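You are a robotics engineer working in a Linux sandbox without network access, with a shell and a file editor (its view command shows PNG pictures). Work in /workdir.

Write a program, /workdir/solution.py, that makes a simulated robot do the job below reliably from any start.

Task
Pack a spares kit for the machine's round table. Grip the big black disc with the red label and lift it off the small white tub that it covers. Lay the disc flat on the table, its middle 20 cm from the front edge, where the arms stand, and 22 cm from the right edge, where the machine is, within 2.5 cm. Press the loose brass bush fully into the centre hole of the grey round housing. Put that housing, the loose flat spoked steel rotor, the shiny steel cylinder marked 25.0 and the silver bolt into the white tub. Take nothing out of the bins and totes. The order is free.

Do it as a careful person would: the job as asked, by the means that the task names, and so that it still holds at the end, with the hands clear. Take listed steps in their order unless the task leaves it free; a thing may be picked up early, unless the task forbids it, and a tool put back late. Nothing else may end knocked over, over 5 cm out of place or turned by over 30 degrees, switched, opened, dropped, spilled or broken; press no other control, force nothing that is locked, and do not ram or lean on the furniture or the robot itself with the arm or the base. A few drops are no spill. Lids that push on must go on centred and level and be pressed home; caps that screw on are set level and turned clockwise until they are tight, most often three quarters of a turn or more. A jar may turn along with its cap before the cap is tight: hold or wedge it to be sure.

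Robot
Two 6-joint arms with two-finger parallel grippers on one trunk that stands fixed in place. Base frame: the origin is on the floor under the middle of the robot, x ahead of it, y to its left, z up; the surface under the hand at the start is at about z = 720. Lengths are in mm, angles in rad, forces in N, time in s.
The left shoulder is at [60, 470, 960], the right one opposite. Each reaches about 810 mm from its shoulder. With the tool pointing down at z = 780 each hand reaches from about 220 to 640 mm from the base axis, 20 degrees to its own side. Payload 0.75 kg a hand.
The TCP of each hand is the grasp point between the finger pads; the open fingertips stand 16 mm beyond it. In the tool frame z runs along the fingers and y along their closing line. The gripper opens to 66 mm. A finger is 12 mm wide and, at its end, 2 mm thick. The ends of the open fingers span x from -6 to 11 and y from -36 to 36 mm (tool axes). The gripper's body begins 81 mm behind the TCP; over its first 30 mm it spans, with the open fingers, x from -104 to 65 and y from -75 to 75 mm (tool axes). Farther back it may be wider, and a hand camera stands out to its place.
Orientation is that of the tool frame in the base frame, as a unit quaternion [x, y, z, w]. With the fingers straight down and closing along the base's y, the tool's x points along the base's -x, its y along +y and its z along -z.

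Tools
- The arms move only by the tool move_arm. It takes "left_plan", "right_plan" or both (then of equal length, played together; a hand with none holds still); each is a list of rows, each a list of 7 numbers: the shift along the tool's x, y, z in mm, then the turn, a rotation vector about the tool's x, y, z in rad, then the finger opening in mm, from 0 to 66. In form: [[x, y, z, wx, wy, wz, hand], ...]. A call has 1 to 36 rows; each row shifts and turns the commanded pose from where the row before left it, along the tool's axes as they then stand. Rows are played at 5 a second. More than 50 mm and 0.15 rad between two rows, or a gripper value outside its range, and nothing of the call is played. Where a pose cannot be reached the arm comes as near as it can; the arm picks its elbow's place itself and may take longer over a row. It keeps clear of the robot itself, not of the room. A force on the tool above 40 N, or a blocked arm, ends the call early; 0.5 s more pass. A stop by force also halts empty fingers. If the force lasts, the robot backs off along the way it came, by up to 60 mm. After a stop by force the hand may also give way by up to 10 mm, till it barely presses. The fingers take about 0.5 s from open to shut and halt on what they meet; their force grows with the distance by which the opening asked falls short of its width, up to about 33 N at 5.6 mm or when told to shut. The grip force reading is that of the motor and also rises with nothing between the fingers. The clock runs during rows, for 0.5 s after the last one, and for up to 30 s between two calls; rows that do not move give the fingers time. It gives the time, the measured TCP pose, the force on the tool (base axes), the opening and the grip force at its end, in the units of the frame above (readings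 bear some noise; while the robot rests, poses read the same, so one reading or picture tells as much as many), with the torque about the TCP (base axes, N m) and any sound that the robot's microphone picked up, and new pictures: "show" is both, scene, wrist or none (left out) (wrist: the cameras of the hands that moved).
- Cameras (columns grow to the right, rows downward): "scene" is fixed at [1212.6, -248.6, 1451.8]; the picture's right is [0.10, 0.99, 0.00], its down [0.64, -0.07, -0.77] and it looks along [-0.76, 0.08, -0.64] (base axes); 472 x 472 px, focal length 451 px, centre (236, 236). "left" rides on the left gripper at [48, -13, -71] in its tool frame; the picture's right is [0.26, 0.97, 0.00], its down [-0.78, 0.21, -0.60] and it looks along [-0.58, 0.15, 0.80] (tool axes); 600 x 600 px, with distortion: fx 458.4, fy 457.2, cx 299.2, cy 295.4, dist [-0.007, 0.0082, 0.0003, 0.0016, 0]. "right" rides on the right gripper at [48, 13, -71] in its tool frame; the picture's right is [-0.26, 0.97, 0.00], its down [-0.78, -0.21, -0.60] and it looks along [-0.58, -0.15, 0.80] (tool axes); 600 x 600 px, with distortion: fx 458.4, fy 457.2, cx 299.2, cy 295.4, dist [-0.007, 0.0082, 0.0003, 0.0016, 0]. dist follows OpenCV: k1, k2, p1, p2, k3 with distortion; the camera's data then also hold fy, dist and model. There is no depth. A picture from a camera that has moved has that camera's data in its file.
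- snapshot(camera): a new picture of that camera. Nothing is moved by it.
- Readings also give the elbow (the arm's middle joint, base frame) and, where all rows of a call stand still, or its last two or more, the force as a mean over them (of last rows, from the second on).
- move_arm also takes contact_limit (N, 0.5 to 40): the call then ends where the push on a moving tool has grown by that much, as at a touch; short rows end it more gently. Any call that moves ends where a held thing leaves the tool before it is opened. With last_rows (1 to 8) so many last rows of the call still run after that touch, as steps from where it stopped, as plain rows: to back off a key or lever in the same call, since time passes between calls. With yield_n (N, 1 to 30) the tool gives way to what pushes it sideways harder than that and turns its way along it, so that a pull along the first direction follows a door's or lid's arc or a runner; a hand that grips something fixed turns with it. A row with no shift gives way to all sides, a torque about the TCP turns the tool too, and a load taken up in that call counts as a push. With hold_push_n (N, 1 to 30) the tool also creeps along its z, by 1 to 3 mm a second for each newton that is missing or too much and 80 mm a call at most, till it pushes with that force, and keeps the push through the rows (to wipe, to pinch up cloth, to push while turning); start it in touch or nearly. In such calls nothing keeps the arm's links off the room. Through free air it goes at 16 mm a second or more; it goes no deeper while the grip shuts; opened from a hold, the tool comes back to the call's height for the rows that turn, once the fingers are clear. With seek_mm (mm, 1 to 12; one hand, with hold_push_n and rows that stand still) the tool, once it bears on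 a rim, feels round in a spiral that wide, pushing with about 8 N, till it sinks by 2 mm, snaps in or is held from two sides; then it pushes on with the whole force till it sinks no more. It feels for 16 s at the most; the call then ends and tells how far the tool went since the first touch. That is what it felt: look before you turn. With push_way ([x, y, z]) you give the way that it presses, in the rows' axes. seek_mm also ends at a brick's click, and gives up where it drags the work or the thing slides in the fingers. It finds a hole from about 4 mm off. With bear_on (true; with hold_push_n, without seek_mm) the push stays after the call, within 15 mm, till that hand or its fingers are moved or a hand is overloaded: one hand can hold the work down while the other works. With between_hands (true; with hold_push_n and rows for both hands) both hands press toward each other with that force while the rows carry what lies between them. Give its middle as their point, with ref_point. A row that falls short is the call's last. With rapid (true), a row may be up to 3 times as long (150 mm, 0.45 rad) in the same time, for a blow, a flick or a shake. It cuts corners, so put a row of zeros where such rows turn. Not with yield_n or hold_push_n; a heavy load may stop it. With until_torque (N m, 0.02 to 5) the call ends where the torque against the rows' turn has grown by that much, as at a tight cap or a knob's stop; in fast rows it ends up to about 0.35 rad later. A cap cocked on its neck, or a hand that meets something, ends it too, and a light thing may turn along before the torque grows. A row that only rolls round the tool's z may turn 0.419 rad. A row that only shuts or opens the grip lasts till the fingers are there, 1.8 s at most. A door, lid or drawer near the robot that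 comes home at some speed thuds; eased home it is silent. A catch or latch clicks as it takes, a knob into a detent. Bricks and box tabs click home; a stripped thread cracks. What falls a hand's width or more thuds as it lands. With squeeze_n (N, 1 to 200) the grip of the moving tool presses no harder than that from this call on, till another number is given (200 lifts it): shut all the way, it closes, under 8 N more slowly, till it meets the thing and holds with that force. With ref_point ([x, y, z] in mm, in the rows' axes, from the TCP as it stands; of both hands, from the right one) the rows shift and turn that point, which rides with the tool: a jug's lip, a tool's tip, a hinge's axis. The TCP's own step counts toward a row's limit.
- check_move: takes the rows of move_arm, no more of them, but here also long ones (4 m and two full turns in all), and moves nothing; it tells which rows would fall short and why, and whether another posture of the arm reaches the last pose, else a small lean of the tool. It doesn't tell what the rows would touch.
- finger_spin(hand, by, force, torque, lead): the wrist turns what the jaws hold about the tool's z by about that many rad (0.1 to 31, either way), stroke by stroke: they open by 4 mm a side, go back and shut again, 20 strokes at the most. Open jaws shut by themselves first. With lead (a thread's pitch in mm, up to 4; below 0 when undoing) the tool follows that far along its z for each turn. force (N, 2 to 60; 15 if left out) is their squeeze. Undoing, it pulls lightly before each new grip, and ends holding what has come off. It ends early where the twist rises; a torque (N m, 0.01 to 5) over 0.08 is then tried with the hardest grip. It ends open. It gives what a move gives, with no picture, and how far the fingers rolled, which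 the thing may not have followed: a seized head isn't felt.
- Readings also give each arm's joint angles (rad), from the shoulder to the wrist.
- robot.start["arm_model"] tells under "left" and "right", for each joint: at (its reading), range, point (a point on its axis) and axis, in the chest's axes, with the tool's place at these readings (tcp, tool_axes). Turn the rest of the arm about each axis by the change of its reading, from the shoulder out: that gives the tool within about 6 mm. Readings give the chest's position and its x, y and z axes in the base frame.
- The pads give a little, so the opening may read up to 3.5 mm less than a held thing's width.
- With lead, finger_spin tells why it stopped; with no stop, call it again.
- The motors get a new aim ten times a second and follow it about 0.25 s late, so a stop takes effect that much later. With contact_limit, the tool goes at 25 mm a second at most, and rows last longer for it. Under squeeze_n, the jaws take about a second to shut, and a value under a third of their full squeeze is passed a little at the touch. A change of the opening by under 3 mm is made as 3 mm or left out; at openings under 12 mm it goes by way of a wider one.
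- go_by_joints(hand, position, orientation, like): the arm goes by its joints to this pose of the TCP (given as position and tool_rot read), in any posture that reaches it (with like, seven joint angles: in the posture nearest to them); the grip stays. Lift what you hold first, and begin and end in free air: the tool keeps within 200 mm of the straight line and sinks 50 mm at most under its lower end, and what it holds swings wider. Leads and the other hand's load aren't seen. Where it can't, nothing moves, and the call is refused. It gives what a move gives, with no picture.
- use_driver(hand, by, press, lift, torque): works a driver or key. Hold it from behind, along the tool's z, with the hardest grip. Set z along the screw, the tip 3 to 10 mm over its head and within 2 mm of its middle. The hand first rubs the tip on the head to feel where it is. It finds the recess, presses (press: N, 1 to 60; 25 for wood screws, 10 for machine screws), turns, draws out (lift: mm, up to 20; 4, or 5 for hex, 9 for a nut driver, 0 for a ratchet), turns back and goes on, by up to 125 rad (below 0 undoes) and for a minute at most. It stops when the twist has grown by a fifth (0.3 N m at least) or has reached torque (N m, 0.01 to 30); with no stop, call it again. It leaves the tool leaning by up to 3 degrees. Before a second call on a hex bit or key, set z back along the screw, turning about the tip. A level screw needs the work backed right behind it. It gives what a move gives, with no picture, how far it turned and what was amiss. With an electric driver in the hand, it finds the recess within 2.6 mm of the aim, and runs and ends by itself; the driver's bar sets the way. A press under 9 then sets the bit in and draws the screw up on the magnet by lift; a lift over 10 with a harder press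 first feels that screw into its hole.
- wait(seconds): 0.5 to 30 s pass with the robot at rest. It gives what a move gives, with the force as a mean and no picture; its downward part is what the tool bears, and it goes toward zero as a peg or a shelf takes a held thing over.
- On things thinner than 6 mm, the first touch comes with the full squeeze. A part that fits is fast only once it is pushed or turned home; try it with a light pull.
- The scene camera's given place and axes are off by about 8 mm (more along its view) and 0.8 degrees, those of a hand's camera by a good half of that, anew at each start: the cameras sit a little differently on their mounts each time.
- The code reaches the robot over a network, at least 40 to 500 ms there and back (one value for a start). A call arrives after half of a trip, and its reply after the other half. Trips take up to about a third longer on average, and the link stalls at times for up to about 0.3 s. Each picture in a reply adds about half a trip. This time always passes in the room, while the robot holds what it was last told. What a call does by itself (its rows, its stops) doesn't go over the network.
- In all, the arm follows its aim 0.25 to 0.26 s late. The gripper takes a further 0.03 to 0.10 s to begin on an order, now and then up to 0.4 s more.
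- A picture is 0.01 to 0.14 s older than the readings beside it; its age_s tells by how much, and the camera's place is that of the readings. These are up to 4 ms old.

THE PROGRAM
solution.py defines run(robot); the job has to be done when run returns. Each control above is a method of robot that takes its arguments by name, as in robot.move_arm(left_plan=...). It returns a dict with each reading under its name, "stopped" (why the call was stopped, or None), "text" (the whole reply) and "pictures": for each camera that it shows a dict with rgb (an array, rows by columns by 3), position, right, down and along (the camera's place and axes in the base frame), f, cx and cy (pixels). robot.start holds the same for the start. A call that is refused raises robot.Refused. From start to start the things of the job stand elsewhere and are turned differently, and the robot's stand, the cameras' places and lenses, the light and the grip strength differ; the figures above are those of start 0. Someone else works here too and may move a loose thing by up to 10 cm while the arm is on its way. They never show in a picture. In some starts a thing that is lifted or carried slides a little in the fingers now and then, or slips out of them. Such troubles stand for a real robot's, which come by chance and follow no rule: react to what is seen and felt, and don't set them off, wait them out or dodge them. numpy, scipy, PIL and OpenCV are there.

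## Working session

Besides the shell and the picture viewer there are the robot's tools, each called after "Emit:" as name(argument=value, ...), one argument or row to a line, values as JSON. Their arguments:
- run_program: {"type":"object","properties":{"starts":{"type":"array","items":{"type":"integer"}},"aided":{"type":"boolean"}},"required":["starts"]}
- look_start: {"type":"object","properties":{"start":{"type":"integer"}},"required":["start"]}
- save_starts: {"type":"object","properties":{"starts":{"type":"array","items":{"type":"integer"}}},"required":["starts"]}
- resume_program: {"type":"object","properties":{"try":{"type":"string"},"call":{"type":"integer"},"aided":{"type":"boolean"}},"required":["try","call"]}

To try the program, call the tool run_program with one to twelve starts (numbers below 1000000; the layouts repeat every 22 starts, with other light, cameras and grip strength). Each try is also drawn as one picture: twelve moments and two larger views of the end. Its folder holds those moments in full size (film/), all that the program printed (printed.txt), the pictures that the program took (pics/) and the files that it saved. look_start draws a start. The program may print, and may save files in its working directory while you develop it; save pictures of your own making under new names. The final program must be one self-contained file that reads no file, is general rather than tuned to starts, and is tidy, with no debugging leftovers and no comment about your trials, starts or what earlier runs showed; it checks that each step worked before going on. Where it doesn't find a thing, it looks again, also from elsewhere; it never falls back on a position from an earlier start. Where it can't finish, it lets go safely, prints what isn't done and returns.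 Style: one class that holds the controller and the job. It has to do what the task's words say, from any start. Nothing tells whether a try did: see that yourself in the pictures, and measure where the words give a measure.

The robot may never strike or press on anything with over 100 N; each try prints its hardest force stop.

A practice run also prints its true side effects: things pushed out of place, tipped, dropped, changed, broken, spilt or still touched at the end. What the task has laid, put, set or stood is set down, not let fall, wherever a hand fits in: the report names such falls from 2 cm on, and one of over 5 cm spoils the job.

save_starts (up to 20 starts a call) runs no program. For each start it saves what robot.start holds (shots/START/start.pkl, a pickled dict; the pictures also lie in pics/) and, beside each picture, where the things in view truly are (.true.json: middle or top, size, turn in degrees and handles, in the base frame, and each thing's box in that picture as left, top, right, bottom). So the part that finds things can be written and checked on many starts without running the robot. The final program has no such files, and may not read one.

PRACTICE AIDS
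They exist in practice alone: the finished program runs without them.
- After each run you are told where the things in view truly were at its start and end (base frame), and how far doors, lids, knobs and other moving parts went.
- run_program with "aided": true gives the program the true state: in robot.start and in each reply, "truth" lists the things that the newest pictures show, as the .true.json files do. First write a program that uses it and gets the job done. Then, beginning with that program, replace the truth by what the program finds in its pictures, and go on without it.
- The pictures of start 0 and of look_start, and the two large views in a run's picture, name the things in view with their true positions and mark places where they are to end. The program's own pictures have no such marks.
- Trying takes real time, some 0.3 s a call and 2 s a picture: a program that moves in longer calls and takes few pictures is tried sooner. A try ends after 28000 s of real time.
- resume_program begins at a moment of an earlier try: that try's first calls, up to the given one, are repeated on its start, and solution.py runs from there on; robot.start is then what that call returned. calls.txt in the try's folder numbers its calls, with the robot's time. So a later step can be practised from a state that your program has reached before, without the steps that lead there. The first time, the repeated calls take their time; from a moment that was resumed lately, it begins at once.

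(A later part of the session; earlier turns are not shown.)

View /workdir/tmp/a.png

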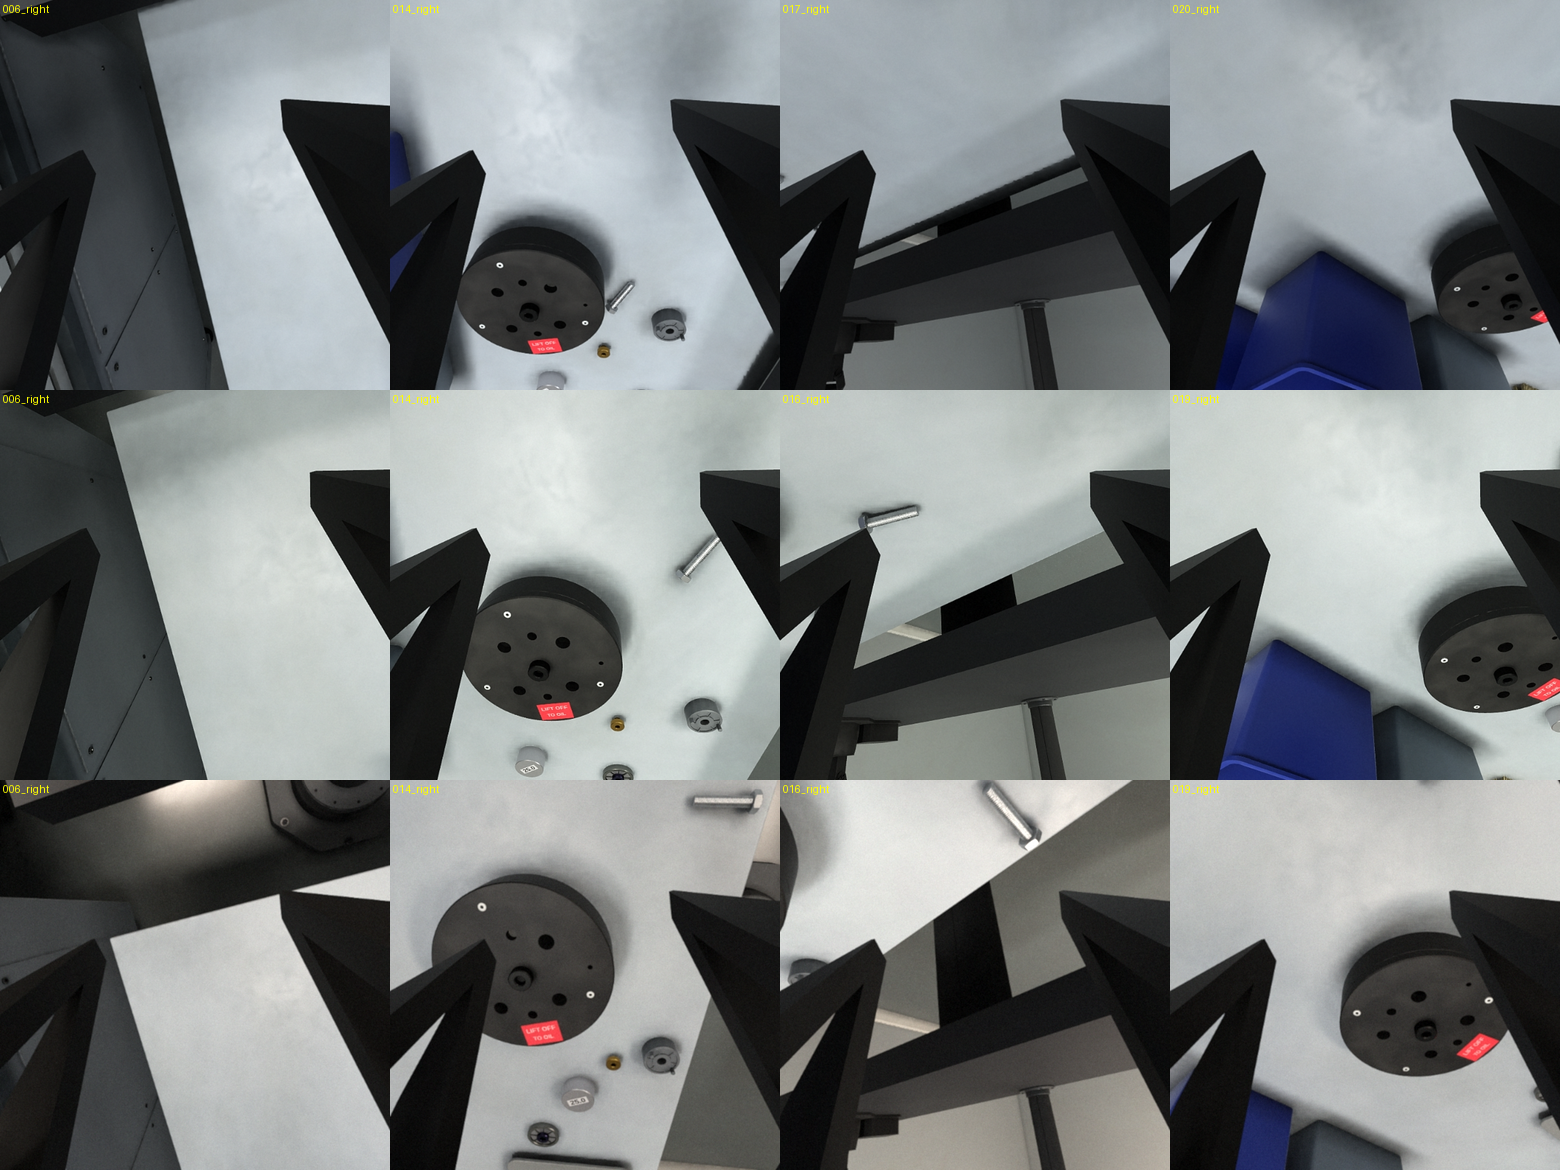

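```bash
cd /workdir; ls; wc -l src/*.py dev/*.py; cat src/a_geometry.py
```

```text
dev
pics
runs
shots
solution.py
src
start0
tmp
  157 src/a_geometry.py
  268 src/b_vision.py
   89 src/c_classify.py
  183 src/e_control.py
   36 dev/ba.py
   79 dev/ex.py
   56 dev/fing.py
   32 dev/kin.py
   28 dev/lib.py
   25 dev/off.py
   15 dev/plot.py
   44 dev/truecam.py
   46 dev/vis.py
   38 dev/vtest.py
   35 dev/vtest2.py
 1131 total
"""Packs a spares kit: uncovers the tub, presses the bush into the housing and fills the tub.

The arms are soft and their readings are off by degrees, so everything is measured with the
hand cameras. The fingers' outline tells where a camera sits on its hand, the round parts on
the table tell the errors of the joints, and each grip is aimed anew from close by.
Lengths are in mm and angles in rad, in the base frame.
"""
from types import SimpleNamespace as Record

import cv2
import numpy as np
from scipy.spatial.transform import Rotation

HANDS = ("left", "right")
JOINTS = [0, 1, 3, 4, 5, 6]
UP = np.array([0.0, 0.0, 1.0])
TABLE = 720.0
OPEN = 66.0

# A finger in the tool frame: the middle of its end, half its width and its thickness there,
# and by how much its near, far, inner and outer sides flare per mm behind the end.
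TIP = np.array([3.3, 0.0, 17.0])
TIP_HALF, TIP_THICK = 5.0, 1.55
FLARE_NEAR, FLARE_FAR, FLARE_IN, FLARE_OUT = 0.206, 0.349, 0.093, 0.424


# ---------------------------------------------------------------- geometry

def turn(vector):
    return cv2.Rodrigues(np.asarray(vector, float))[0]


def turn_vector(matrix):
    return Rotation.from_matrix(matrix).as_rotvec()


def nearest_rotation(axes):
    return Rotation.from_matrix(np.array(axes).T).as_matrix()


def skew(v):
    return np.array([[0, -v[2], v[1]], [v[2], 0, -v[0]], [-v[1], v[0], 0]])


def heading(angle):
    """Level unit vector(s) at this angle from the x axis."""
    return np.stack([np.cos(angle), np.sin(angle), np.zeros_like(angle)], -1)


def bearing(vector):
    return float(np.arctan2(vector[1], vector[0]))


def wrap(angle, period=2 * np.pi):
    return (angle + period / 2) % period - period / 2


def span(a, b):
    """Level distance between two points."""
    return float(np.hypot(a[0] - b[0], a[1] - b[1]))


def at_height(point, height):
    return np.array([point[0], point[1], TABLE + height])


def tool_down(yaw, lean=0.0, toward=None):
    """Fingers down, the camera facing yaw, the tips swung by lean toward a bearing."""
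    toward = yaw if toward is None else toward
    return turn(lean * heading(toward - np.pi / 2)) @ turn(yaw * UP) @ np.diag([-1.0, 1.0, -1.0])


def tool_yaw(rot):
    return bearing(np.cross(rot[:, 1], UP))


def forward(arm, q):
    """Position and axes of the tool at these joint angles, and the Jacobian."""
    rot, shift, axes, points = np.eye(3), np.zeros(3), [], []
    for axis, point, angle in zip(arm.axes, arm.points, q - arm.q_model):
        axes.append(rot @ axis)
        points.append(rot @ point + shift)
        step = turn(axis * angle)
        shift, rot = shift + rot @ (point - step @ point), rot @ step
    p = rot @ arm.p_model + shift
    axes = np.array(axes)
    return p, rot @ arm.rot_model, np.vstack([np.cross(axes, p - np.array(points)).T, axes.T])


def inverse(arm, p, rot, q):
    """Joint angles near q that give this tool pose, or None."""
    weight = np.array([1, 1, 1, 200, 200, 200.0])
    for _ in range(40):
        p_now, rot_now, jac = forward(arm, q)
        error = np.r_[p - p_now, turn_vector(rot @ rot_now.T)] * weight
        if np.abs(error).max() < 0.01:
            return q
        jac = jac * weight[:, None]
        step = jac.T @ np.linalg.solve(jac @ jac.T + 4 * np.eye(6), error)
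        q = q + step * min(1.0, 0.3 / np.abs(step).max())
    return None


def true_pose(arm, q):
    """Where the tool truly is when the joints read q, and the Jacobian."""
    p, rot, jac = forward(arm, q + arm.errors[:6])
    return p + arm.errors[6:9], rot, jac


def true_joints(arm, p, rot, q):
    """The joint readings near q at which the tool truly has this pose, or None."""
    q = inverse(arm, p - arm.errors[6:9], rot, q + arm.errors[:6])
    if q is not None:
        q = q - arm.errors[:6]
        if np.all((q > arm.limits[0] + 0.05) & (q < arm.limits[1] - 0.05)) and q[2] > 0.55:
            return q
    return None


def camera_pose(arm, q):
    """A hand camera's true place and axes. Its tilt is about the fingertips, which fix its place."""
    p, rot, _ = true_pose(arm, q)
    tilt = turn(arm.errors[9:])
    return p + rot @ (TIP + tilt @ (arm.camera_p - TIP)), rot @ tilt @ arm.camera_rot


def sight_of(arm, q, point):
    """A point in a camera's frame, and how that changes with the arm's errors and the point's x and y."""
    p, rot, jac = true_pose(arm, q)
    eye, eye_rot = camera_pose(arm, q)
    motion = np.c_[jac[:3] - skew(point - p) @ jac[3:], np.eye(3), -skew(point - p - rot @ TIP) @ rot]
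    return (point - eye) @ eye_rot, -eye_rot.T @ motion, eye_rot[:2].T


def read_pose(reply, hand):
    return np.array(reply[hand + "_position"]), Rotation.from_quat(reply[hand + "_tool_rot"]).as_matrix()


def project(view, points):
    c = (points - view.p) @ view.rot
    depth = np.maximum(c[..., 2], 1.0)
    x, y = c[..., 0] / depth, c[..., 1] / depth
    k1, k2, p1, p2 = view.dist[:4]
    r2 = np.minimum(x * x + y * y, 2.0)
    k = 1 + k1 * r2 + k2 * r2 * r2
    return np.stack([x * k + 2 * p1 * x * y + p2 * (r2 + 2 * x * x),
                     y * k + p1 * (r2 + 2 * y * y) + 2 * p2 * x * y], -1) * view.f + view.centre


def sample(image, uv):
    """Bilinear values of an image at points, zero outside it."""
    flat = uv.reshape(-1, 2).astype(np.float32)
    grid = np.resize(flat, (len(flat) // 512 + 1, 512, 2))
    values = cv2.remap(image, grid[..., 0], grid[..., 1], cv2.INTER_LINEAR)
    return values.reshape(-1, *image.shape[2:])[:len(flat)].reshape(uv.shape[:-1] + image.shape[2:])
```

```bash
cd /workdir; cat src/b_vision.py
```

```text
# ---------------------------------------------------------------- outlines

# Round things: the height of the face that is matched, the outer radius, and the circles that
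# show as (radius, height, side); side 1 is the half toward the camera, -1 the other, 0 all.
SHAPES = {
    "disc": Record(top=71.0, radius=90.0, circles=[(90, 70.5, -1), (90, 70.5, 1), (90, 25, 1)]),
    "housing": Record(top=20.0, radius=24.0,
                      circles=[(24, 19.6, -1), (24, 19.6, 1), (24, 0.3, 1), (6, 20, 0)]),
    "bush": Record(top=12.5, radius=10.5, circles=[(10.5, 12.2, -1), (10.5, 7.2, 1), (3.2, 12.6, 0)]),
    "cylinder": Record(top=25.0, radius=24.0, circles=[(23.9, 24.8, -1), (23.9, 24.8, 1)]),
    "rotor": Record(top=9.5, radius=27.0, circles=[(26.8, 9.2, -1), (21.8, 9.5, 0), (9.6, 12, -1)]),
    "bolt": Record(top=7.0, radius=30.0, circles=None),
    "tub": Record(top=60.0, radius=72.0, circles=None),
}


def segment(start, end, count):
    """Points along a line, and its direction at each."""
    start, end = np.array(start, float), np.array(end, float)
    way = (end - start) / np.linalg.norm(end - start)
    return start + np.linspace(0.08, 0.92, count)[:, None] * (end - start), np.tile(way, (count, 1))


def joined(parts):
    return np.vstack([p for p, _ in parts]), np.vstack([t for _, t in parts])


def round_outline(circles, eye):
    parts = []
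    for radius, height, side in circles:
        out = heading(np.linspace(0, 2 * np.pi, int(24 + 1.5 * radius), endpoint=False))
        points = radius * out + height * UP
        sight = eye - points
        facing = (out * sight).sum(1) / np.linalg.norm(sight, axis=1)
        shown = facing > 0.05 if side > 0 else facing < 0.05 if side < 0 else np.isfinite(facing)
        parts.append((points[shown], np.cross(UP, out[shown])))
    return joined(parts)


def tub_outline():
    parts = []
    for angle in np.arange(4) * np.pi / 2:
        out, along = heading(angle), heading(angle + np.pi / 2)
        for half in (55, 51):
            middle = half * out + 60 * UP
            parts.append(segment(middle - 52 * along, middle + 52 * along, 16))
    return joined(parts)


def outline(kind, base, yaw, eye):
    """Points and tangents of a thing's edges as seen from eye; base is the middle of its foot."""
    rot = turn(yaw * UP)
    eye = (eye - base) @ rot
    points, tangents = tub_outline() if kind == "tub" else round_outline(SHAPES[kind].circles, eye)
    return points @ rot.T + base, tangents @ rot.T


def finger_corners(gap, side, back):
    """Corners of a finger's section so far behind its end: near and far inner, far and near outer."""
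    near, far = TIP[0] + TIP_HALF + FLARE_NEAR * back, TIP[0] - TIP_HALF - FLARE_FAR * back
    inner, outer = gap / 2 + FLARE_IN * back, gap / 2 + TIP_THICK + FLARE_OUT * back
    return np.array([[x, side * y, TIP[2] - back]
                     for x, y in ((near, inner), (far, inner), (far, outer), (near, outer))])


def finger_outline(gap):
    parts = []
    for side in (-1, 1):
        end, root = finger_corners(gap, side, 0), finger_corners(gap, side, 30)
        for a, b in ((end[0], end[1]), (end[1], root[1]), (root[3], end[3])):
            parts.append(segment(*(a, b)[::-side], 10))
    return joined(parts)


# ---------------------------------------------------------------- edges

def image_normals(view, points, tangents):
    uv = project(view, points)
    along = project(view, points + 0.05 * tangents) - uv
    along /= np.linalg.norm(along, axis=1, keepdims=True) + 1e-9
    return uv, np.c_[along[:, 1], -along[:, 0]]


def find_edges(view, uv, normals, reach):
    """How far along each normal the nearest strong edge lies, and whether there is one."""
    steps = np.arange(-np.ceil(reach) - 3, np.ceil(reach) + 3.1, 0.5)
    profile = sample(view.smooth, uv[:, None] + steps[None, :, None] * normals[:, None])
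    slope = np.linalg.norm(profile[:, 2:] - profile[:, :-2], axis=2)
    steps = steps[1:-1]
    peak = (slope[:, 1:-1] >= slope[:, :-2]) & (slope[:, 1:-1] >= slope[:, 2:])
    off = steps[1:-1] / reach
    merit = np.sqrt(slope[:, 1:-1]) * peak * np.exp(-0.5 * off ** 2) * (np.abs(off) < 1.3)
    row, best = np.arange(len(uv)), merit.argmax(1) + 1
    a, b, c = slope[row, best - 1], slope[row, best], slope[row, best + 1]
    offset = steps[best] + 0.25 * np.clip((a - c) / np.minimum(a - 2 * b + c, -1e-9), -2, 2)
    edge, tangents = uv + offset[:, None] * normals, normals[:, ::-1] * [-1, 1]
    aslant = np.linalg.norm(sample(view.smooth, edge + tangents) - sample(view.smooth, edge - tangents), axis=1) / 2
    beside = np.minimum(slope[row, np.maximum(best - 5, 0)], slope[row, np.minimum(best + 5, len(steps) - 1)])
    return offset, (merit.max(1) > 0) & (b - beside > 1.2 * view.grain) & (aslant < 0.7 * b)


def fit_edges(view, model, x, steps, prior, reaches, usable):
    """Moves the parameters x until the model's outline lies on the picture's edges.

    model(x) gives points and tangents, and prior is the weight that holds x where it began.
    Returns x, its covariance, and the shares of the outline that are in view and that fit.
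    """
    start = x
    for reach in reaches:
        points, tangents = model(x, None)
        uv, normals = image_normals(view, points, tangents)
        offset, found = find_edges(view, uv, normals, reach)
        in_view = usable(uv, normals)
        jac = np.stack([((project(view, model(x + d, x)[0]) - uv) * normals).sum(1) / d.sum()
                        for d in np.diag(steps)], 1)
        change = np.zeros(len(x))
        for scale in (reach, reach / 2, reach / 4, reach / 4):
            miss = offset - jac @ change
            weight = (found & in_view) / (1 + (miss / max(scale, 0.6)) ** 2) ** 2
            normal = jac.T @ (jac * weight[:, None]) + prior
            change = np.linalg.solve(normal, jac.T @ (weight * offset) + prior @ (start - x))
        x = x + change
    fits = found & in_view & (np.abs(offset - jac @ change) < max(1.2, reaches[-1] / 2))
    return x, np.linalg.inv(normal), in_view.mean(), fits.sum() / max(in_view.sum(), 1)


def fit_mount(view, gap):
    """Where a camera sits in the tool frame, by the fingers' outline: a shift, or None.

    The view is given in the tool frame, at the camera's nominal place.
    """
    points, tangents = finger_outline(gap)
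    normals = image_normals(view, points, tangents)[1]
    grid = np.mgrid[-14:14.1:0.8, -14:14.1:0.8, -14:14.1:2].reshape(3, -1).T @ view.rot.T
    uv = project(view, points[::2] - grid[:, None])
    outside, inside = (sample(view.grey, uv + s * normals[::2]) for s in (4, -4))
    shift = grid[np.clip(np.log((outside + 0.05) / (inside + 0.05)), -0.7, 0.7).mean(1).argmax()]
    shift, _, in_view, fit = fit_edges(
        view, lambda x, _: (points - x, tangents), shift, [0.1] * 3, np.eye(3) / 100, (6, 3, 2),
        lambda uv, n: (sample(view.grey, uv + 5 * n) > 0.45) & (sample(view.grey, uv - 5 * n) < 0.45))
    return Record(shift=shift, merit=in_view * fit)


def refine(view, kind, base, yaw, slack, height_slack):
    """Fits a thing's outline to the picture from a guess that may be off by slack."""
    def model(x, seen_as):
        eye = view.p if seen_as is None else x[:3] + turn((x[3] - seen_as[3]) * UP) @ (view.p - seen_as[:3])
        return outline(kind, x[:3], x[3], eye)

    top = base + SHAPES[kind].top * UP
    scale = view.f[0] / max((top - view.p) @ view.rot[:, 2], 40.0)
    last = max(1.5, 0.6 * scale)
    reaches = np.geomspace(max(slack * scale, last), last, 4)
    prior = np.diag([1e-4, 1e-4, 4 / height_slack ** 2, 1.0 if SHAPES[kind].circles is None else 1e6])
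    x, cov, in_view, fit = fit_edges(view, model, np.r_[base, yaw], [0.1, 0.1, 0.1, 0.002], prior,
                                     reaches, lambda uv, n: sample(view.free, uv) > 0.9)
    return Record(kind=kind, base=x[:3], yaw=x[3], cov=cov[:3, :3], in_view=in_view, fit=fit, scale=scale)


# ---------------------------------------------------------------- finding things

def make_view(picture):
    """A picture prepared for matching, its colours scaled so that the table is about 1."""
    rgb = picture["rgb"].astype(np.float32)
    few = rgb[::4, ::4].reshape(-1, 3)
    bright = few[few.sum(1) >= np.percentile(few.sum(1), 70)]
    colour = rgb / np.maximum(np.median(bright, axis=0), 30)
    smooth = cv2.GaussianBlur(np.sqrt(colour + 0.05), (0, 0), 0.9)
    grey = cv2.GaussianBlur(colour.mean(2), (0, 0), 0.9)
    slope = np.linalg.norm(smooth[::4, 1::4] - smooth[::4, :-1:4], axis=2)
    return Record(colour=colour, smooth=smooth, grey=grey,
                  grain=max(float(np.median(slope[grey[::4, :-1:4] > 0.6])), 0.002) + 0.001,
                  f=np.array([picture["f"], picture.get("fy", picture["f"])]),
                  centre=np.array([picture["cx"], picture["cy"]]), dist=picture.get("dist", np.zeros(5)))


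def finger_free(view, gap):
    """1 where the picture isn't hidden by the fingers. The view is given in the tool frame."""
    free = np.ones(view.grey.shape, np.uint8)
    for side in (-1, 1):
        corners = np.vstack([finger_corners(gap, side, back) for back in (0, 62)])
        cv2.fillConvexPoly(free, cv2.convexHull(project(view, corners).round().astype(np.int32)), 0)
    return cv2.erode(free, np.ones((9, 9), np.uint8), borderValue=0).astype(np.float32)


def plan_view(view, middle, reach, height, step):
    """The picture laid onto a level plane: rows run along x and columns along y."""
    ticks = np.arange(-reach, reach + step / 2, step)
    points = np.stack(np.broadcast_arrays(middle[0] + ticks[:, None], middle[1] + ticks, TABLE + height), -1)
    sight = points - view.p
    uv = project(view, points).astype(np.float32)
    scale = view.f[0] / np.linalg.norm(sight, axis=2)
    steep = (-sight[..., 2] * scale / view.f[0] > 0.4) & (sight @ view.rot[:, 2] > 20)
    blur = 0.5 * step * view.f[0] / max(view.p[2] - TABLE - height, 60)
    smooth = cv2.GaussianBlur(view.smooth, (0, 0), blur) if blur > 0.8 else view.smooth
    return Record(points=points, step=step, pixels=scale * step,
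                  image=cv2.remap(smooth, uv, None, cv2.INTER_LINEAR, borderMode=cv2.BORDER_REPLICATE),
                  free=cv2.remap(view.free, uv, None, cv2.INTER_LINEAR) * steep)


def edge_field(plan, grain):
    """Direction of the edges as cos and sin of twice their angle, and their strength, at most 1."""
    gx, gy = (cv2.Sobel(plan.image, -1, *d) / 8 for d in ((0, 1), (1, 0)))
    strength = (gx * gx + gy * gy).sum(2)
    norm = plan.free / (strength + (3 * grain * np.minimum(plan.pixels, 1.5)) ** 2)
    fields = (gx * gx - gy * gy).sum(2), 2 * (gx * gy).sum(2), strength
    return [(f * norm).astype(np.float32) for f in fields]


def outline_response(fields, points, tangents, step):
    """At each place of a plan view, how well the edges there follow this outline."""
    half = int(np.abs(points[:, :2]).max() / step) + 4
    rows, cols = (points[:, :2] / step + half).round().astype(int).T
    angle = 2 * np.arctan2(tangents[:, 0], -tangents[:, 1])
    response = 0
    for field, value in zip(fields, (np.cos(angle), np.sin(angle))):
        kernel = np.zeros((2 * half + 1,) * 2, np.float32)
        np.add.at(kernel, (rows, cols), value / len(points))
        response = response + cv2.filter2D(field, -1, cv2.GaussianBlur(kernel, (0, 0), 0.7),
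                                           borderType=cv2.BORDER_CONSTANT)
    return response


def candidates(view, kind, middle, reach, sizes):
    """The places within reach of middle where the edges look most like this thing from above."""
    shape = SHAPES[kind]
    step = 3.0 if kind == "disc" else 1.5 if kind == "tub" or reach > 200 and kind != "bush" else 1.0
    plan = plan_view(view, middle, reach + shape.radius, shape.top, step)
    fields = edge_field(plan, view.grain)
    if shape.circles:
        rings = {(r, shape.top, 0) for r, height, _ in shape.circles if abs(height - shape.top) < 3}
        tries = [(s, 0.0, round_outline([(r * s, h, 0) for r, h, _ in rings], 1e4 * UP)) for s in sizes]
    else:
        tries = [(1.0, yaw, outline(kind, np.zeros(3), yaw, 1e4 * UP))
                 for yaw in np.arange(0, np.pi / 2, np.pi / 36)]
    responses = np.array([outline_response(fields, *lines, step) for _, _, lines in tries])
    best = responses.max(0) * (np.linalg.norm(plan.points[..., :2] - middle[:2], axis=2) <= reach)
    found = []
    for _ in range(5):
        row, col = np.unravel_index(best.argmax(), best.shape)
        if best[row, col] < 0.15:
            break
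        yaw = tries[responses[:, row, col].argmax()][1]
        found += [(view.p + (plan.points[row, col] - view.p) / size - shape.top * UP, yaw) for size in sizes]
        cv2.circle(best, (int(col), int(row)), int(0.6 * shape.radius / step), 0, -1)
    return found


def ring_colours(view, base, height, radii):
    """Colours on level rings round a point, where they are in view."""
    points = base + height * UP + np.array(radii)[:, None, None] * heading(np.linspace(0, 2 * np.pi, 36))
    uv = project(view, points.reshape(-1, 3))
    colours = sample(view.colour, uv)[sample(view.free, uv) > 0.9]
    return colours if len(colours) else np.full((1, 3), np.nan)


def yellowness(colours):
    return (np.minimum(colours[..., 0], colours[..., 1]) - colours[..., 2]) / (colours.sum(-1) + 0.1)


def blueness(colours):
    return (colours[..., 2] - colours[..., 1]) / (colours.sum(-1) + 0.1)


def redness(colours):
    return (colours[..., 0] - colours[..., 1:].max(-1)) / (colours.sum(-1) + 0.1)
```

```bash
cd /workdir; cat src/c_classify.py; cat src/e_control.py
```

```text
def looks_right(view, seen):
    """Whether a fitted outline has the colours of the thing that was looked for."""
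    shape = SHAPES[seen.kind]
    if seen.in_view < 0.6 or seen.fit < 0.55:
        return False

    def rings(*radii, height=shape.top):
        return ring_colours(view, seen.base, height, radii)

    def level(colours):
        return np.median(colours.mean(1))

    if seen.kind == "tub":
        return True
    if not np.percentile(rings(shape.radius + 16, shape.radius + 22, height=0).mean(1), 65) > 0.55:
        return False
    if seen.kind == "disc":
        return level(rings(30, 50, 75)) < 0.5 and np.mean(redness(rings(66, 74, 82)) > 0.2) > 0.01
    if seen.kind == "bush":
        face, hole = rings(6, 8), rings(0.5, 1.5, 2.5)
        glares = level(face) > 1.0 and np.median(yellowness(hole)) > 0.03
        return (glares or np.median(yellowness(face)) > 0.05) and level(hole) < 0.75 * level(face)
    hub = np.median(blueness(rings(6, 7.5, height=12 if seen.kind == "rotor" else shape.top)))
    if seen.kind == "rotor":
        return hub > 0.035 > np.median(blueness(rings(16, 24)))
    if seen.kind == "housing":
        return (0.3 < level(rings(14, 16, 18, 22)) < 0.88 and np.percentile(blueness(rings(8, 10, 12)), 85) < 0.035
                and level(rings(1, 2.5)) < 0.55 * level(rings(8, 10)))
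    label = rings(*range(2, 14)).mean(1)
    return (level(rings(1, 3, 5)) > 0.5 and abs(hub) < 0.025
            and 0.12 < np.percentile(label, 3) < 0.8 * np.percentile(label, 80))


def bolt_zones(along, across):
    """The shank, the head's wings, the table at both sides and beyond both ends, from above."""
    x, y = along, np.abs(across)
    wide = np.where(x < -16, 9, 5)
    return ((np.abs(x) < 28) & (y < 4.5), (np.abs(x + 25.5) < 3.5) & (y > 5) & (y < 9),
            (np.abs(x) < 33) & (y > wide + 5) & (y < wide + 11), (np.abs(np.abs(x) - 39) < 4) & (y < 9))


def find_bolt(view, middle, reach):
    """The bolt shows as a patch of fine detail of its shape on the smooth table."""
    step = 1.5 if reach > 100 else 1.0
    plan = plan_view(view, middle, reach + 45, SHAPES["bolt"].top, step)
    grey = plan.image.mean(2)
    detail = np.abs(grey - cv2.GaussianBlur(grey, (0, 0), 2.0 / step))
    busy = np.clip(cv2.GaussianBlur(detail, (0, 0), 1.0 / step) / 0.012 - 0.4, 0, 1)
    free = plan.free.astype(np.float32)
    busy = busy * free + 0.25 * (1 - free)
    dx, dy = np.mgrid[-45:45.1:step, -45:45.1:step]
    yaws = np.arange(0, 2 * np.pi, np.pi / 18)

    def zones(yaw, shift=(0, 0)):
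        c, s = np.cos(yaw), np.sin(yaw)
        x, y = dx - shift[0], dy - shift[1]
        return bolt_zones(c * x + s * y, c * y - s * x)

    def kernel(*place):
        return sum(w * z / z.sum() for w, z in zip((0.75, 0.25, -0.8, -0.6), zones(*place))).astype(np.float32)

    scores = np.array([cv2.filter2D(busy, -1, kernel(yaw)) for yaw in yaws])
    best = scores.max(0) * (np.linalg.norm(plan.points[..., :2] - middle[:2], axis=2) <= reach) * (grey > 0.5)
    row, col = np.unravel_index(best.argmax(), best.shape)
    if best[row, col] < 0.7:
        return None
    patch = cv2.getRectSubPix(busy, dx.shape, (float(col), float(row)))
    yaw = yaws[scores[:, row, col].argmax()]
    tries = [(yaw + d, shift) for d in np.linspace(-0.12, 0.12, 7) for shift in np.mgrid[-3:4, -3:4].reshape(2, -1).T]
    merits = np.array([(patch * kernel(*place)).sum() for place in tries])
    weights = np.exp((merits - merits.max()) / 0.02)
    yaw, shift = (np.average([place[i] for place in tries], 0, weights) for i in (0, 1))
    return Record(kind="bolt", base=at_height(plan.points[row, col, :2] + shift, 0), yaw=yaw, cov=None,
                  fit=float(merits.max()), in_view=1.0, scale=plan.pixels[row, col] / step)


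def detect(view, kind, middle, reach, rough=False):
    """The best match for a thing on the table within reach of middle, or None."""
    if kind == "bolt":
        return find_bolt(view, middle, reach)
    best = None
    for base, yaw in candidates(view, kind, middle, reach, (0.9, 0.95, 1.0, 1.05, 1.1) if rough else (1.0,)):
        seen = refine(view, kind, base, yaw, 6 if kind == "disc" else 2.5, 20)
        seen.doubt = 0.04 if rough else 0.004
        if looks_right(view, seen) and (best is None or seen.fit > best.fit + 0.02):
            best = seen
    return best


# ---------------------------------------------------------------- the robot

# By how much a joint's command has to lead it to move it backward and forward: a fixed part,
# and a part per mm of the level lever from the joint to the tool.
LEADS = np.outer([-1, 1], [2.3, 0, 0, 2.7, 3.8, 2.5]) * 1e-3
LEVER_LEADS = np.array([[0, -85, -45, 0, 0, 0], [0, -8, 0, 0, 0, 0]]) * 1e-6
# Spread of an arm's errors: its joints' zeros, the place of its foot and the tilt of its camera.
ERROR_SPREAD = np.array([0.06] * 6 + [10.0] * 3 + [0.007] * 3)
JOINT_NOISE = 0.002


def led_pose(arm, q, way):
    """The command that brings the joints to q; way is -1 to 1 as each moves backward or forward."""
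    back, forth = arm.leads + LEVER_LEADS * np.abs(forward(arm, q)[2][2])
    return forward(arm, q + (back + forth) / 2 + way * np.maximum(forth - back, 0) / 2)[:2]


class Setback(Exception):
    """A step didn't work as planned."""


class KitPacker:
    """The controller of both arms, and the job."""

    def __init__(self, robot):
        self.robot = robot
        self.arms = {hand: self.make_arm(hand) for hand in HANDS}
        self.things = {}
        self.shots = []
        self.take_readings(robot.start)

    def make_arm(self, hand):
        start = self.robot.start
        model, picture = start["arm_model"][hand], start["pictures"][hand]
        chest, axes = np.array(start["chest position"]), np.array(model["axis"])[JOINTS]
        p, rot = read_pose(start, hand)
        camera_rot = nearest_rotation([picture["right"], picture["down"], picture["along"]])
        points = np.array(model["point"])[JOINTS] + chest
        return Record(hand=hand, axes=axes / np.linalg.norm(axes, axis=1, keepdims=True), points=points,
                      shoulder=points[1], q_model=np.array(model["at"])[JOINTS], p_model=chest + model["tcp"],
                      rot_model=nearest_rotation(model["tool_axes"]), limits=np.array(model["range"])[JOINTS].T,
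                      camera_p=(picture["position"] - p) @ rot, camera_rot=rot.T @ camera_rot,
                      errors=np.zeros(12), leads=LEADS.copy(), command=(p, rot), opening=OPEN, held=None)

    # ------------------------------------------------------------ moving

    def take_readings(self, reply):
        self.reply = reply
        for hand, arm in self.arms.items():
            q = np.array(reply[hand + "_joint angles"])[JOINTS]
            exact = inverse(arm, *read_pose(reply, hand), q)
            arm.q = q if exact is None else exact
            arm.gap = reply[hand + "_finger_gap"]
            arm.p, arm.rot, _ = true_pose(arm, arm.q)

    def play(self, arm, commands, **options):
        """Plays the rows that take the commanded pose through these poses."""
        rows = []
        for p, rot in commands:
            p_from, rot_from = arm.command
            swing = turn_vector(rot_from.T @ rot)
            count = int(max(np.linalg.norm(p - p_from) / 48, np.linalg.norm(swing) / 0.145)) + 1
            for k in range(count):
                shift = (p - p_from) @ rot_from @ turn(swing * k / count)
                rows.append([*(np.r_[shift, swing] / count).tolist(), float(arm.opening)])
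            arm.command = p, rot
        for first in range(0, len(rows), 36):
            self.take_readings(self.robot.move_arm(**{arm.hand + "_plan": rows[first:first + 36]}, **options))
            if self.reply["stopped"]:
                arm.command = read_pose(self.reply, arm.hand)
                raise Setback(f"the {arm.hand} arm was {self.reply['stopped']}")

    def regain_command(self, arm):
        arm.command = p, rot = led_pose(arm, arm.q, 0)
        self.take_readings(self.robot.go_by_joints(
            hand=arm.hand, position=p.tolist(), orientation=Rotation.from_matrix(rot).as_quat().tolist(),
            like=self.reply[arm.hand + "_joint angles"]))

    def move(self, arm, *goals, step=35.0, free=True):
        """Takes the true tool along straight lines through these poses.

        Each joint's command leads it by as much as its friction takes, and slackens at the end.
        In free air, what a joint then still lacks is added to its lead.
        """
        p_from, rot_from, q, way, commands = arm.p, arm.rot, arm.q, np.zeros(6), []
        for p, rot in goals:
            spin = (tool_yaw(rot) - tool_yaw(rot_from)) * UP
            swing = turn_vector(rot_from.T @ turn(-spin) @ rot)
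            count = int(1.5 * max(np.linalg.norm(p - p_from) / step, np.linalg.norm([spin, swing]) / 0.13)) + 2
            for share in np.sin(np.arange(1, count + 1) / count * np.pi / 2) ** 2:
                q_next = true_joints(arm, p_from + share * (p - p_from),
                                     turn(share * spin) @ rot_from @ turn(share * swing), q)
                if q_next is None:
                    raise Setback(f"the {arm.hand} arm can't reach that far")
                way, q = np.clip(way + (q_next - q) / 0.0005, -1, 1), q_next
                commands.append(led_pose(arm, q, way))
            p_from, rot_from = p, rot
        self.play(arm, commands + commands[-1:] * 2 + [led_pose(arm, q, 0)] * 2)
        self.log_move(arm, goals[-1], q, way)
        if free:
            arm.leads += np.array([way < -0.9, way > 0.9]) * np.clip(0.5 * (q - arm.q), -0.01, 0.01)

    def settle(self, arm, p, rot, tolerance=1.0):
        """Moves to a pose in free air, and corrects until it is reached."""
        for _ in range(5):
            self.move(arm, (p, rot))
            if np.linalg.norm(arm.p - p) < tolerance:
                break

    def set_opening(self, arm, opening, **options):
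        arm.opening = opening
        self.play(arm, [arm.command] * 2, **options)

    # ------------------------------------------------------------ seeing

    def take_view(self, arm):
        view = make_view(self.robot.snapshot(camera=arm.hand)["pictures"][arm.hand])
        view.arm, view.q, view.gap, view.sightings = arm, arm.q, arm.gap, {}
        self.shots.append(Record(arm=arm, q=arm.q, sightings=view.sightings))
        self.place_view(view)
        return view

    def place_view(self, view):
        """Gives a view the place of its camera, as well as that is known by now."""
        view.p, view.rot = view.arm.camera_p, view.arm.camera_rot
        view.free = finger_free(view, view.gap)
        view.p, view.rot = camera_pose(view.arm, view.q)

    def find_mount(self, arm, views):
        """Corrects a camera's place on its hand, from the fingers against the brightest backgrounds."""
        view = Record(**vars(views[0]))
        view.p, view.rot = arm.camera_p, arm.camera_rot
        view.grey = np.max([np.minimum(v.grey, 1.0) for v in views], axis=0)
        view.smooth = np.max([np.minimum(v.smooth, 1.0) for v in views], axis=0)
        mount = fit_mount(view, views[0].gap)
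        self.log('mount', arm.hand, mount)
        arm.camera_p = arm.camera_p + mount.shift

    def note(self, view, seen, stray):
        """Records a sighting. A thing that is more than stray from its mark gets a new mark."""
        known = self.things.get(seen.kind)
        moved = known is None or known.mark is None or span(known.base, seen.base) > stray
        seen.mark = Record(xy=seen.base[:2].copy()) if moved else known.mark
        if seen.cov is not None:
            sight = seen.base + SHAPES[seen.kind].top * UP - view.p
            along = 0.7 / (SHAPES[seen.kind].radius * seen.scale) + seen.doubt
            seen.cov = seen.cov + np.outer(sight, sight) * along ** 2 + np.eye(3) * (0.1 + 0.3 / seen.scale) ** 2
            view.sightings[seen.kind] = Record(sight=sight @ view.rot, cov=view.rot.T @ seen.cov @ view.rot, mark=seen.mark,
                                               height=TABLE + SHAPES[seen.kind].top)
            seen.base = seen.base + seen.cov[2] / (seen.cov[2, 2] + 1.0) * (TABLE - seen.base[2])
        self.things[seen.kind] = seen

    def calibrate(self, rough=False):
        """Finds the arms' errors with which all sightings of each thing agree, on the table top."""
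        shots = [shot for shot in self.shots if shot.sightings]
        marks = list({id(s.mark): s.mark for shot in shots for s in shot.sightings.values()}.values())
        column = {id(mark): 24 + 2 * k for k, mark in enumerate(marks)}
        weights = np.r_[ERROR_SPREAD, ERROR_SPREAD, [1e3] * 2 * len(marks)] ** -2.0
        for patience in (100, 30, 10, 5, 3, 2.5) if rough else (4, 3, 2.5):
            errors = np.r_[self.arms["left"].errors, self.arms["right"].errors, np.zeros(2 * len(marks))]
            normal, pull = np.diag(weights), -weights * errors
            for shot in shots:
                count, first = len(shot.sightings), 12 * HANDS.index(shot.arm.hand)
                jac, miss, cov = np.zeros((3 * count, len(errors))), np.zeros(3 * count), np.zeros((3 * count,) * 2)
                for k, s in enumerate(shot.sightings.values()):
                    rows, at = slice(3 * k, 3 * k + 3), column[id(s.mark)]
                    sight, jac[rows, first:first + 12], jac[rows, at:at + 2] = sight_of(
                        shot.arm, shot.q, np.r_[s.mark.xy, s.height])
                    miss[rows] = s.sight - sight
                    noise = JOINT_NOISE * jac[rows, first:first + 6]
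                    own = s.cov + noise @ noise.T
                    excess = miss[rows] @ np.linalg.solve(own, miss[rows]) / patience ** 2
                    cov[rows, rows] = s.cov + max(excess - 1, 0) * own
                    s.miss = miss[rows]
                noise = JOINT_NOISE * jac[:, first:first + 6]
                weighted = np.linalg.solve(cov + noise @ noise.T, jac).T
                normal, pull = normal + weighted @ jac, pull + weighted @ miss
            change = np.linalg.solve(normal, pull)
            for k, hand in enumerate(HANDS):
                self.arms[hand].errors += change[12 * k:12 * k + 12]
            for mark in marks:
                mark.xy += change[column[id(mark)]:][:2]
        self.take_readings(self.reply)
```

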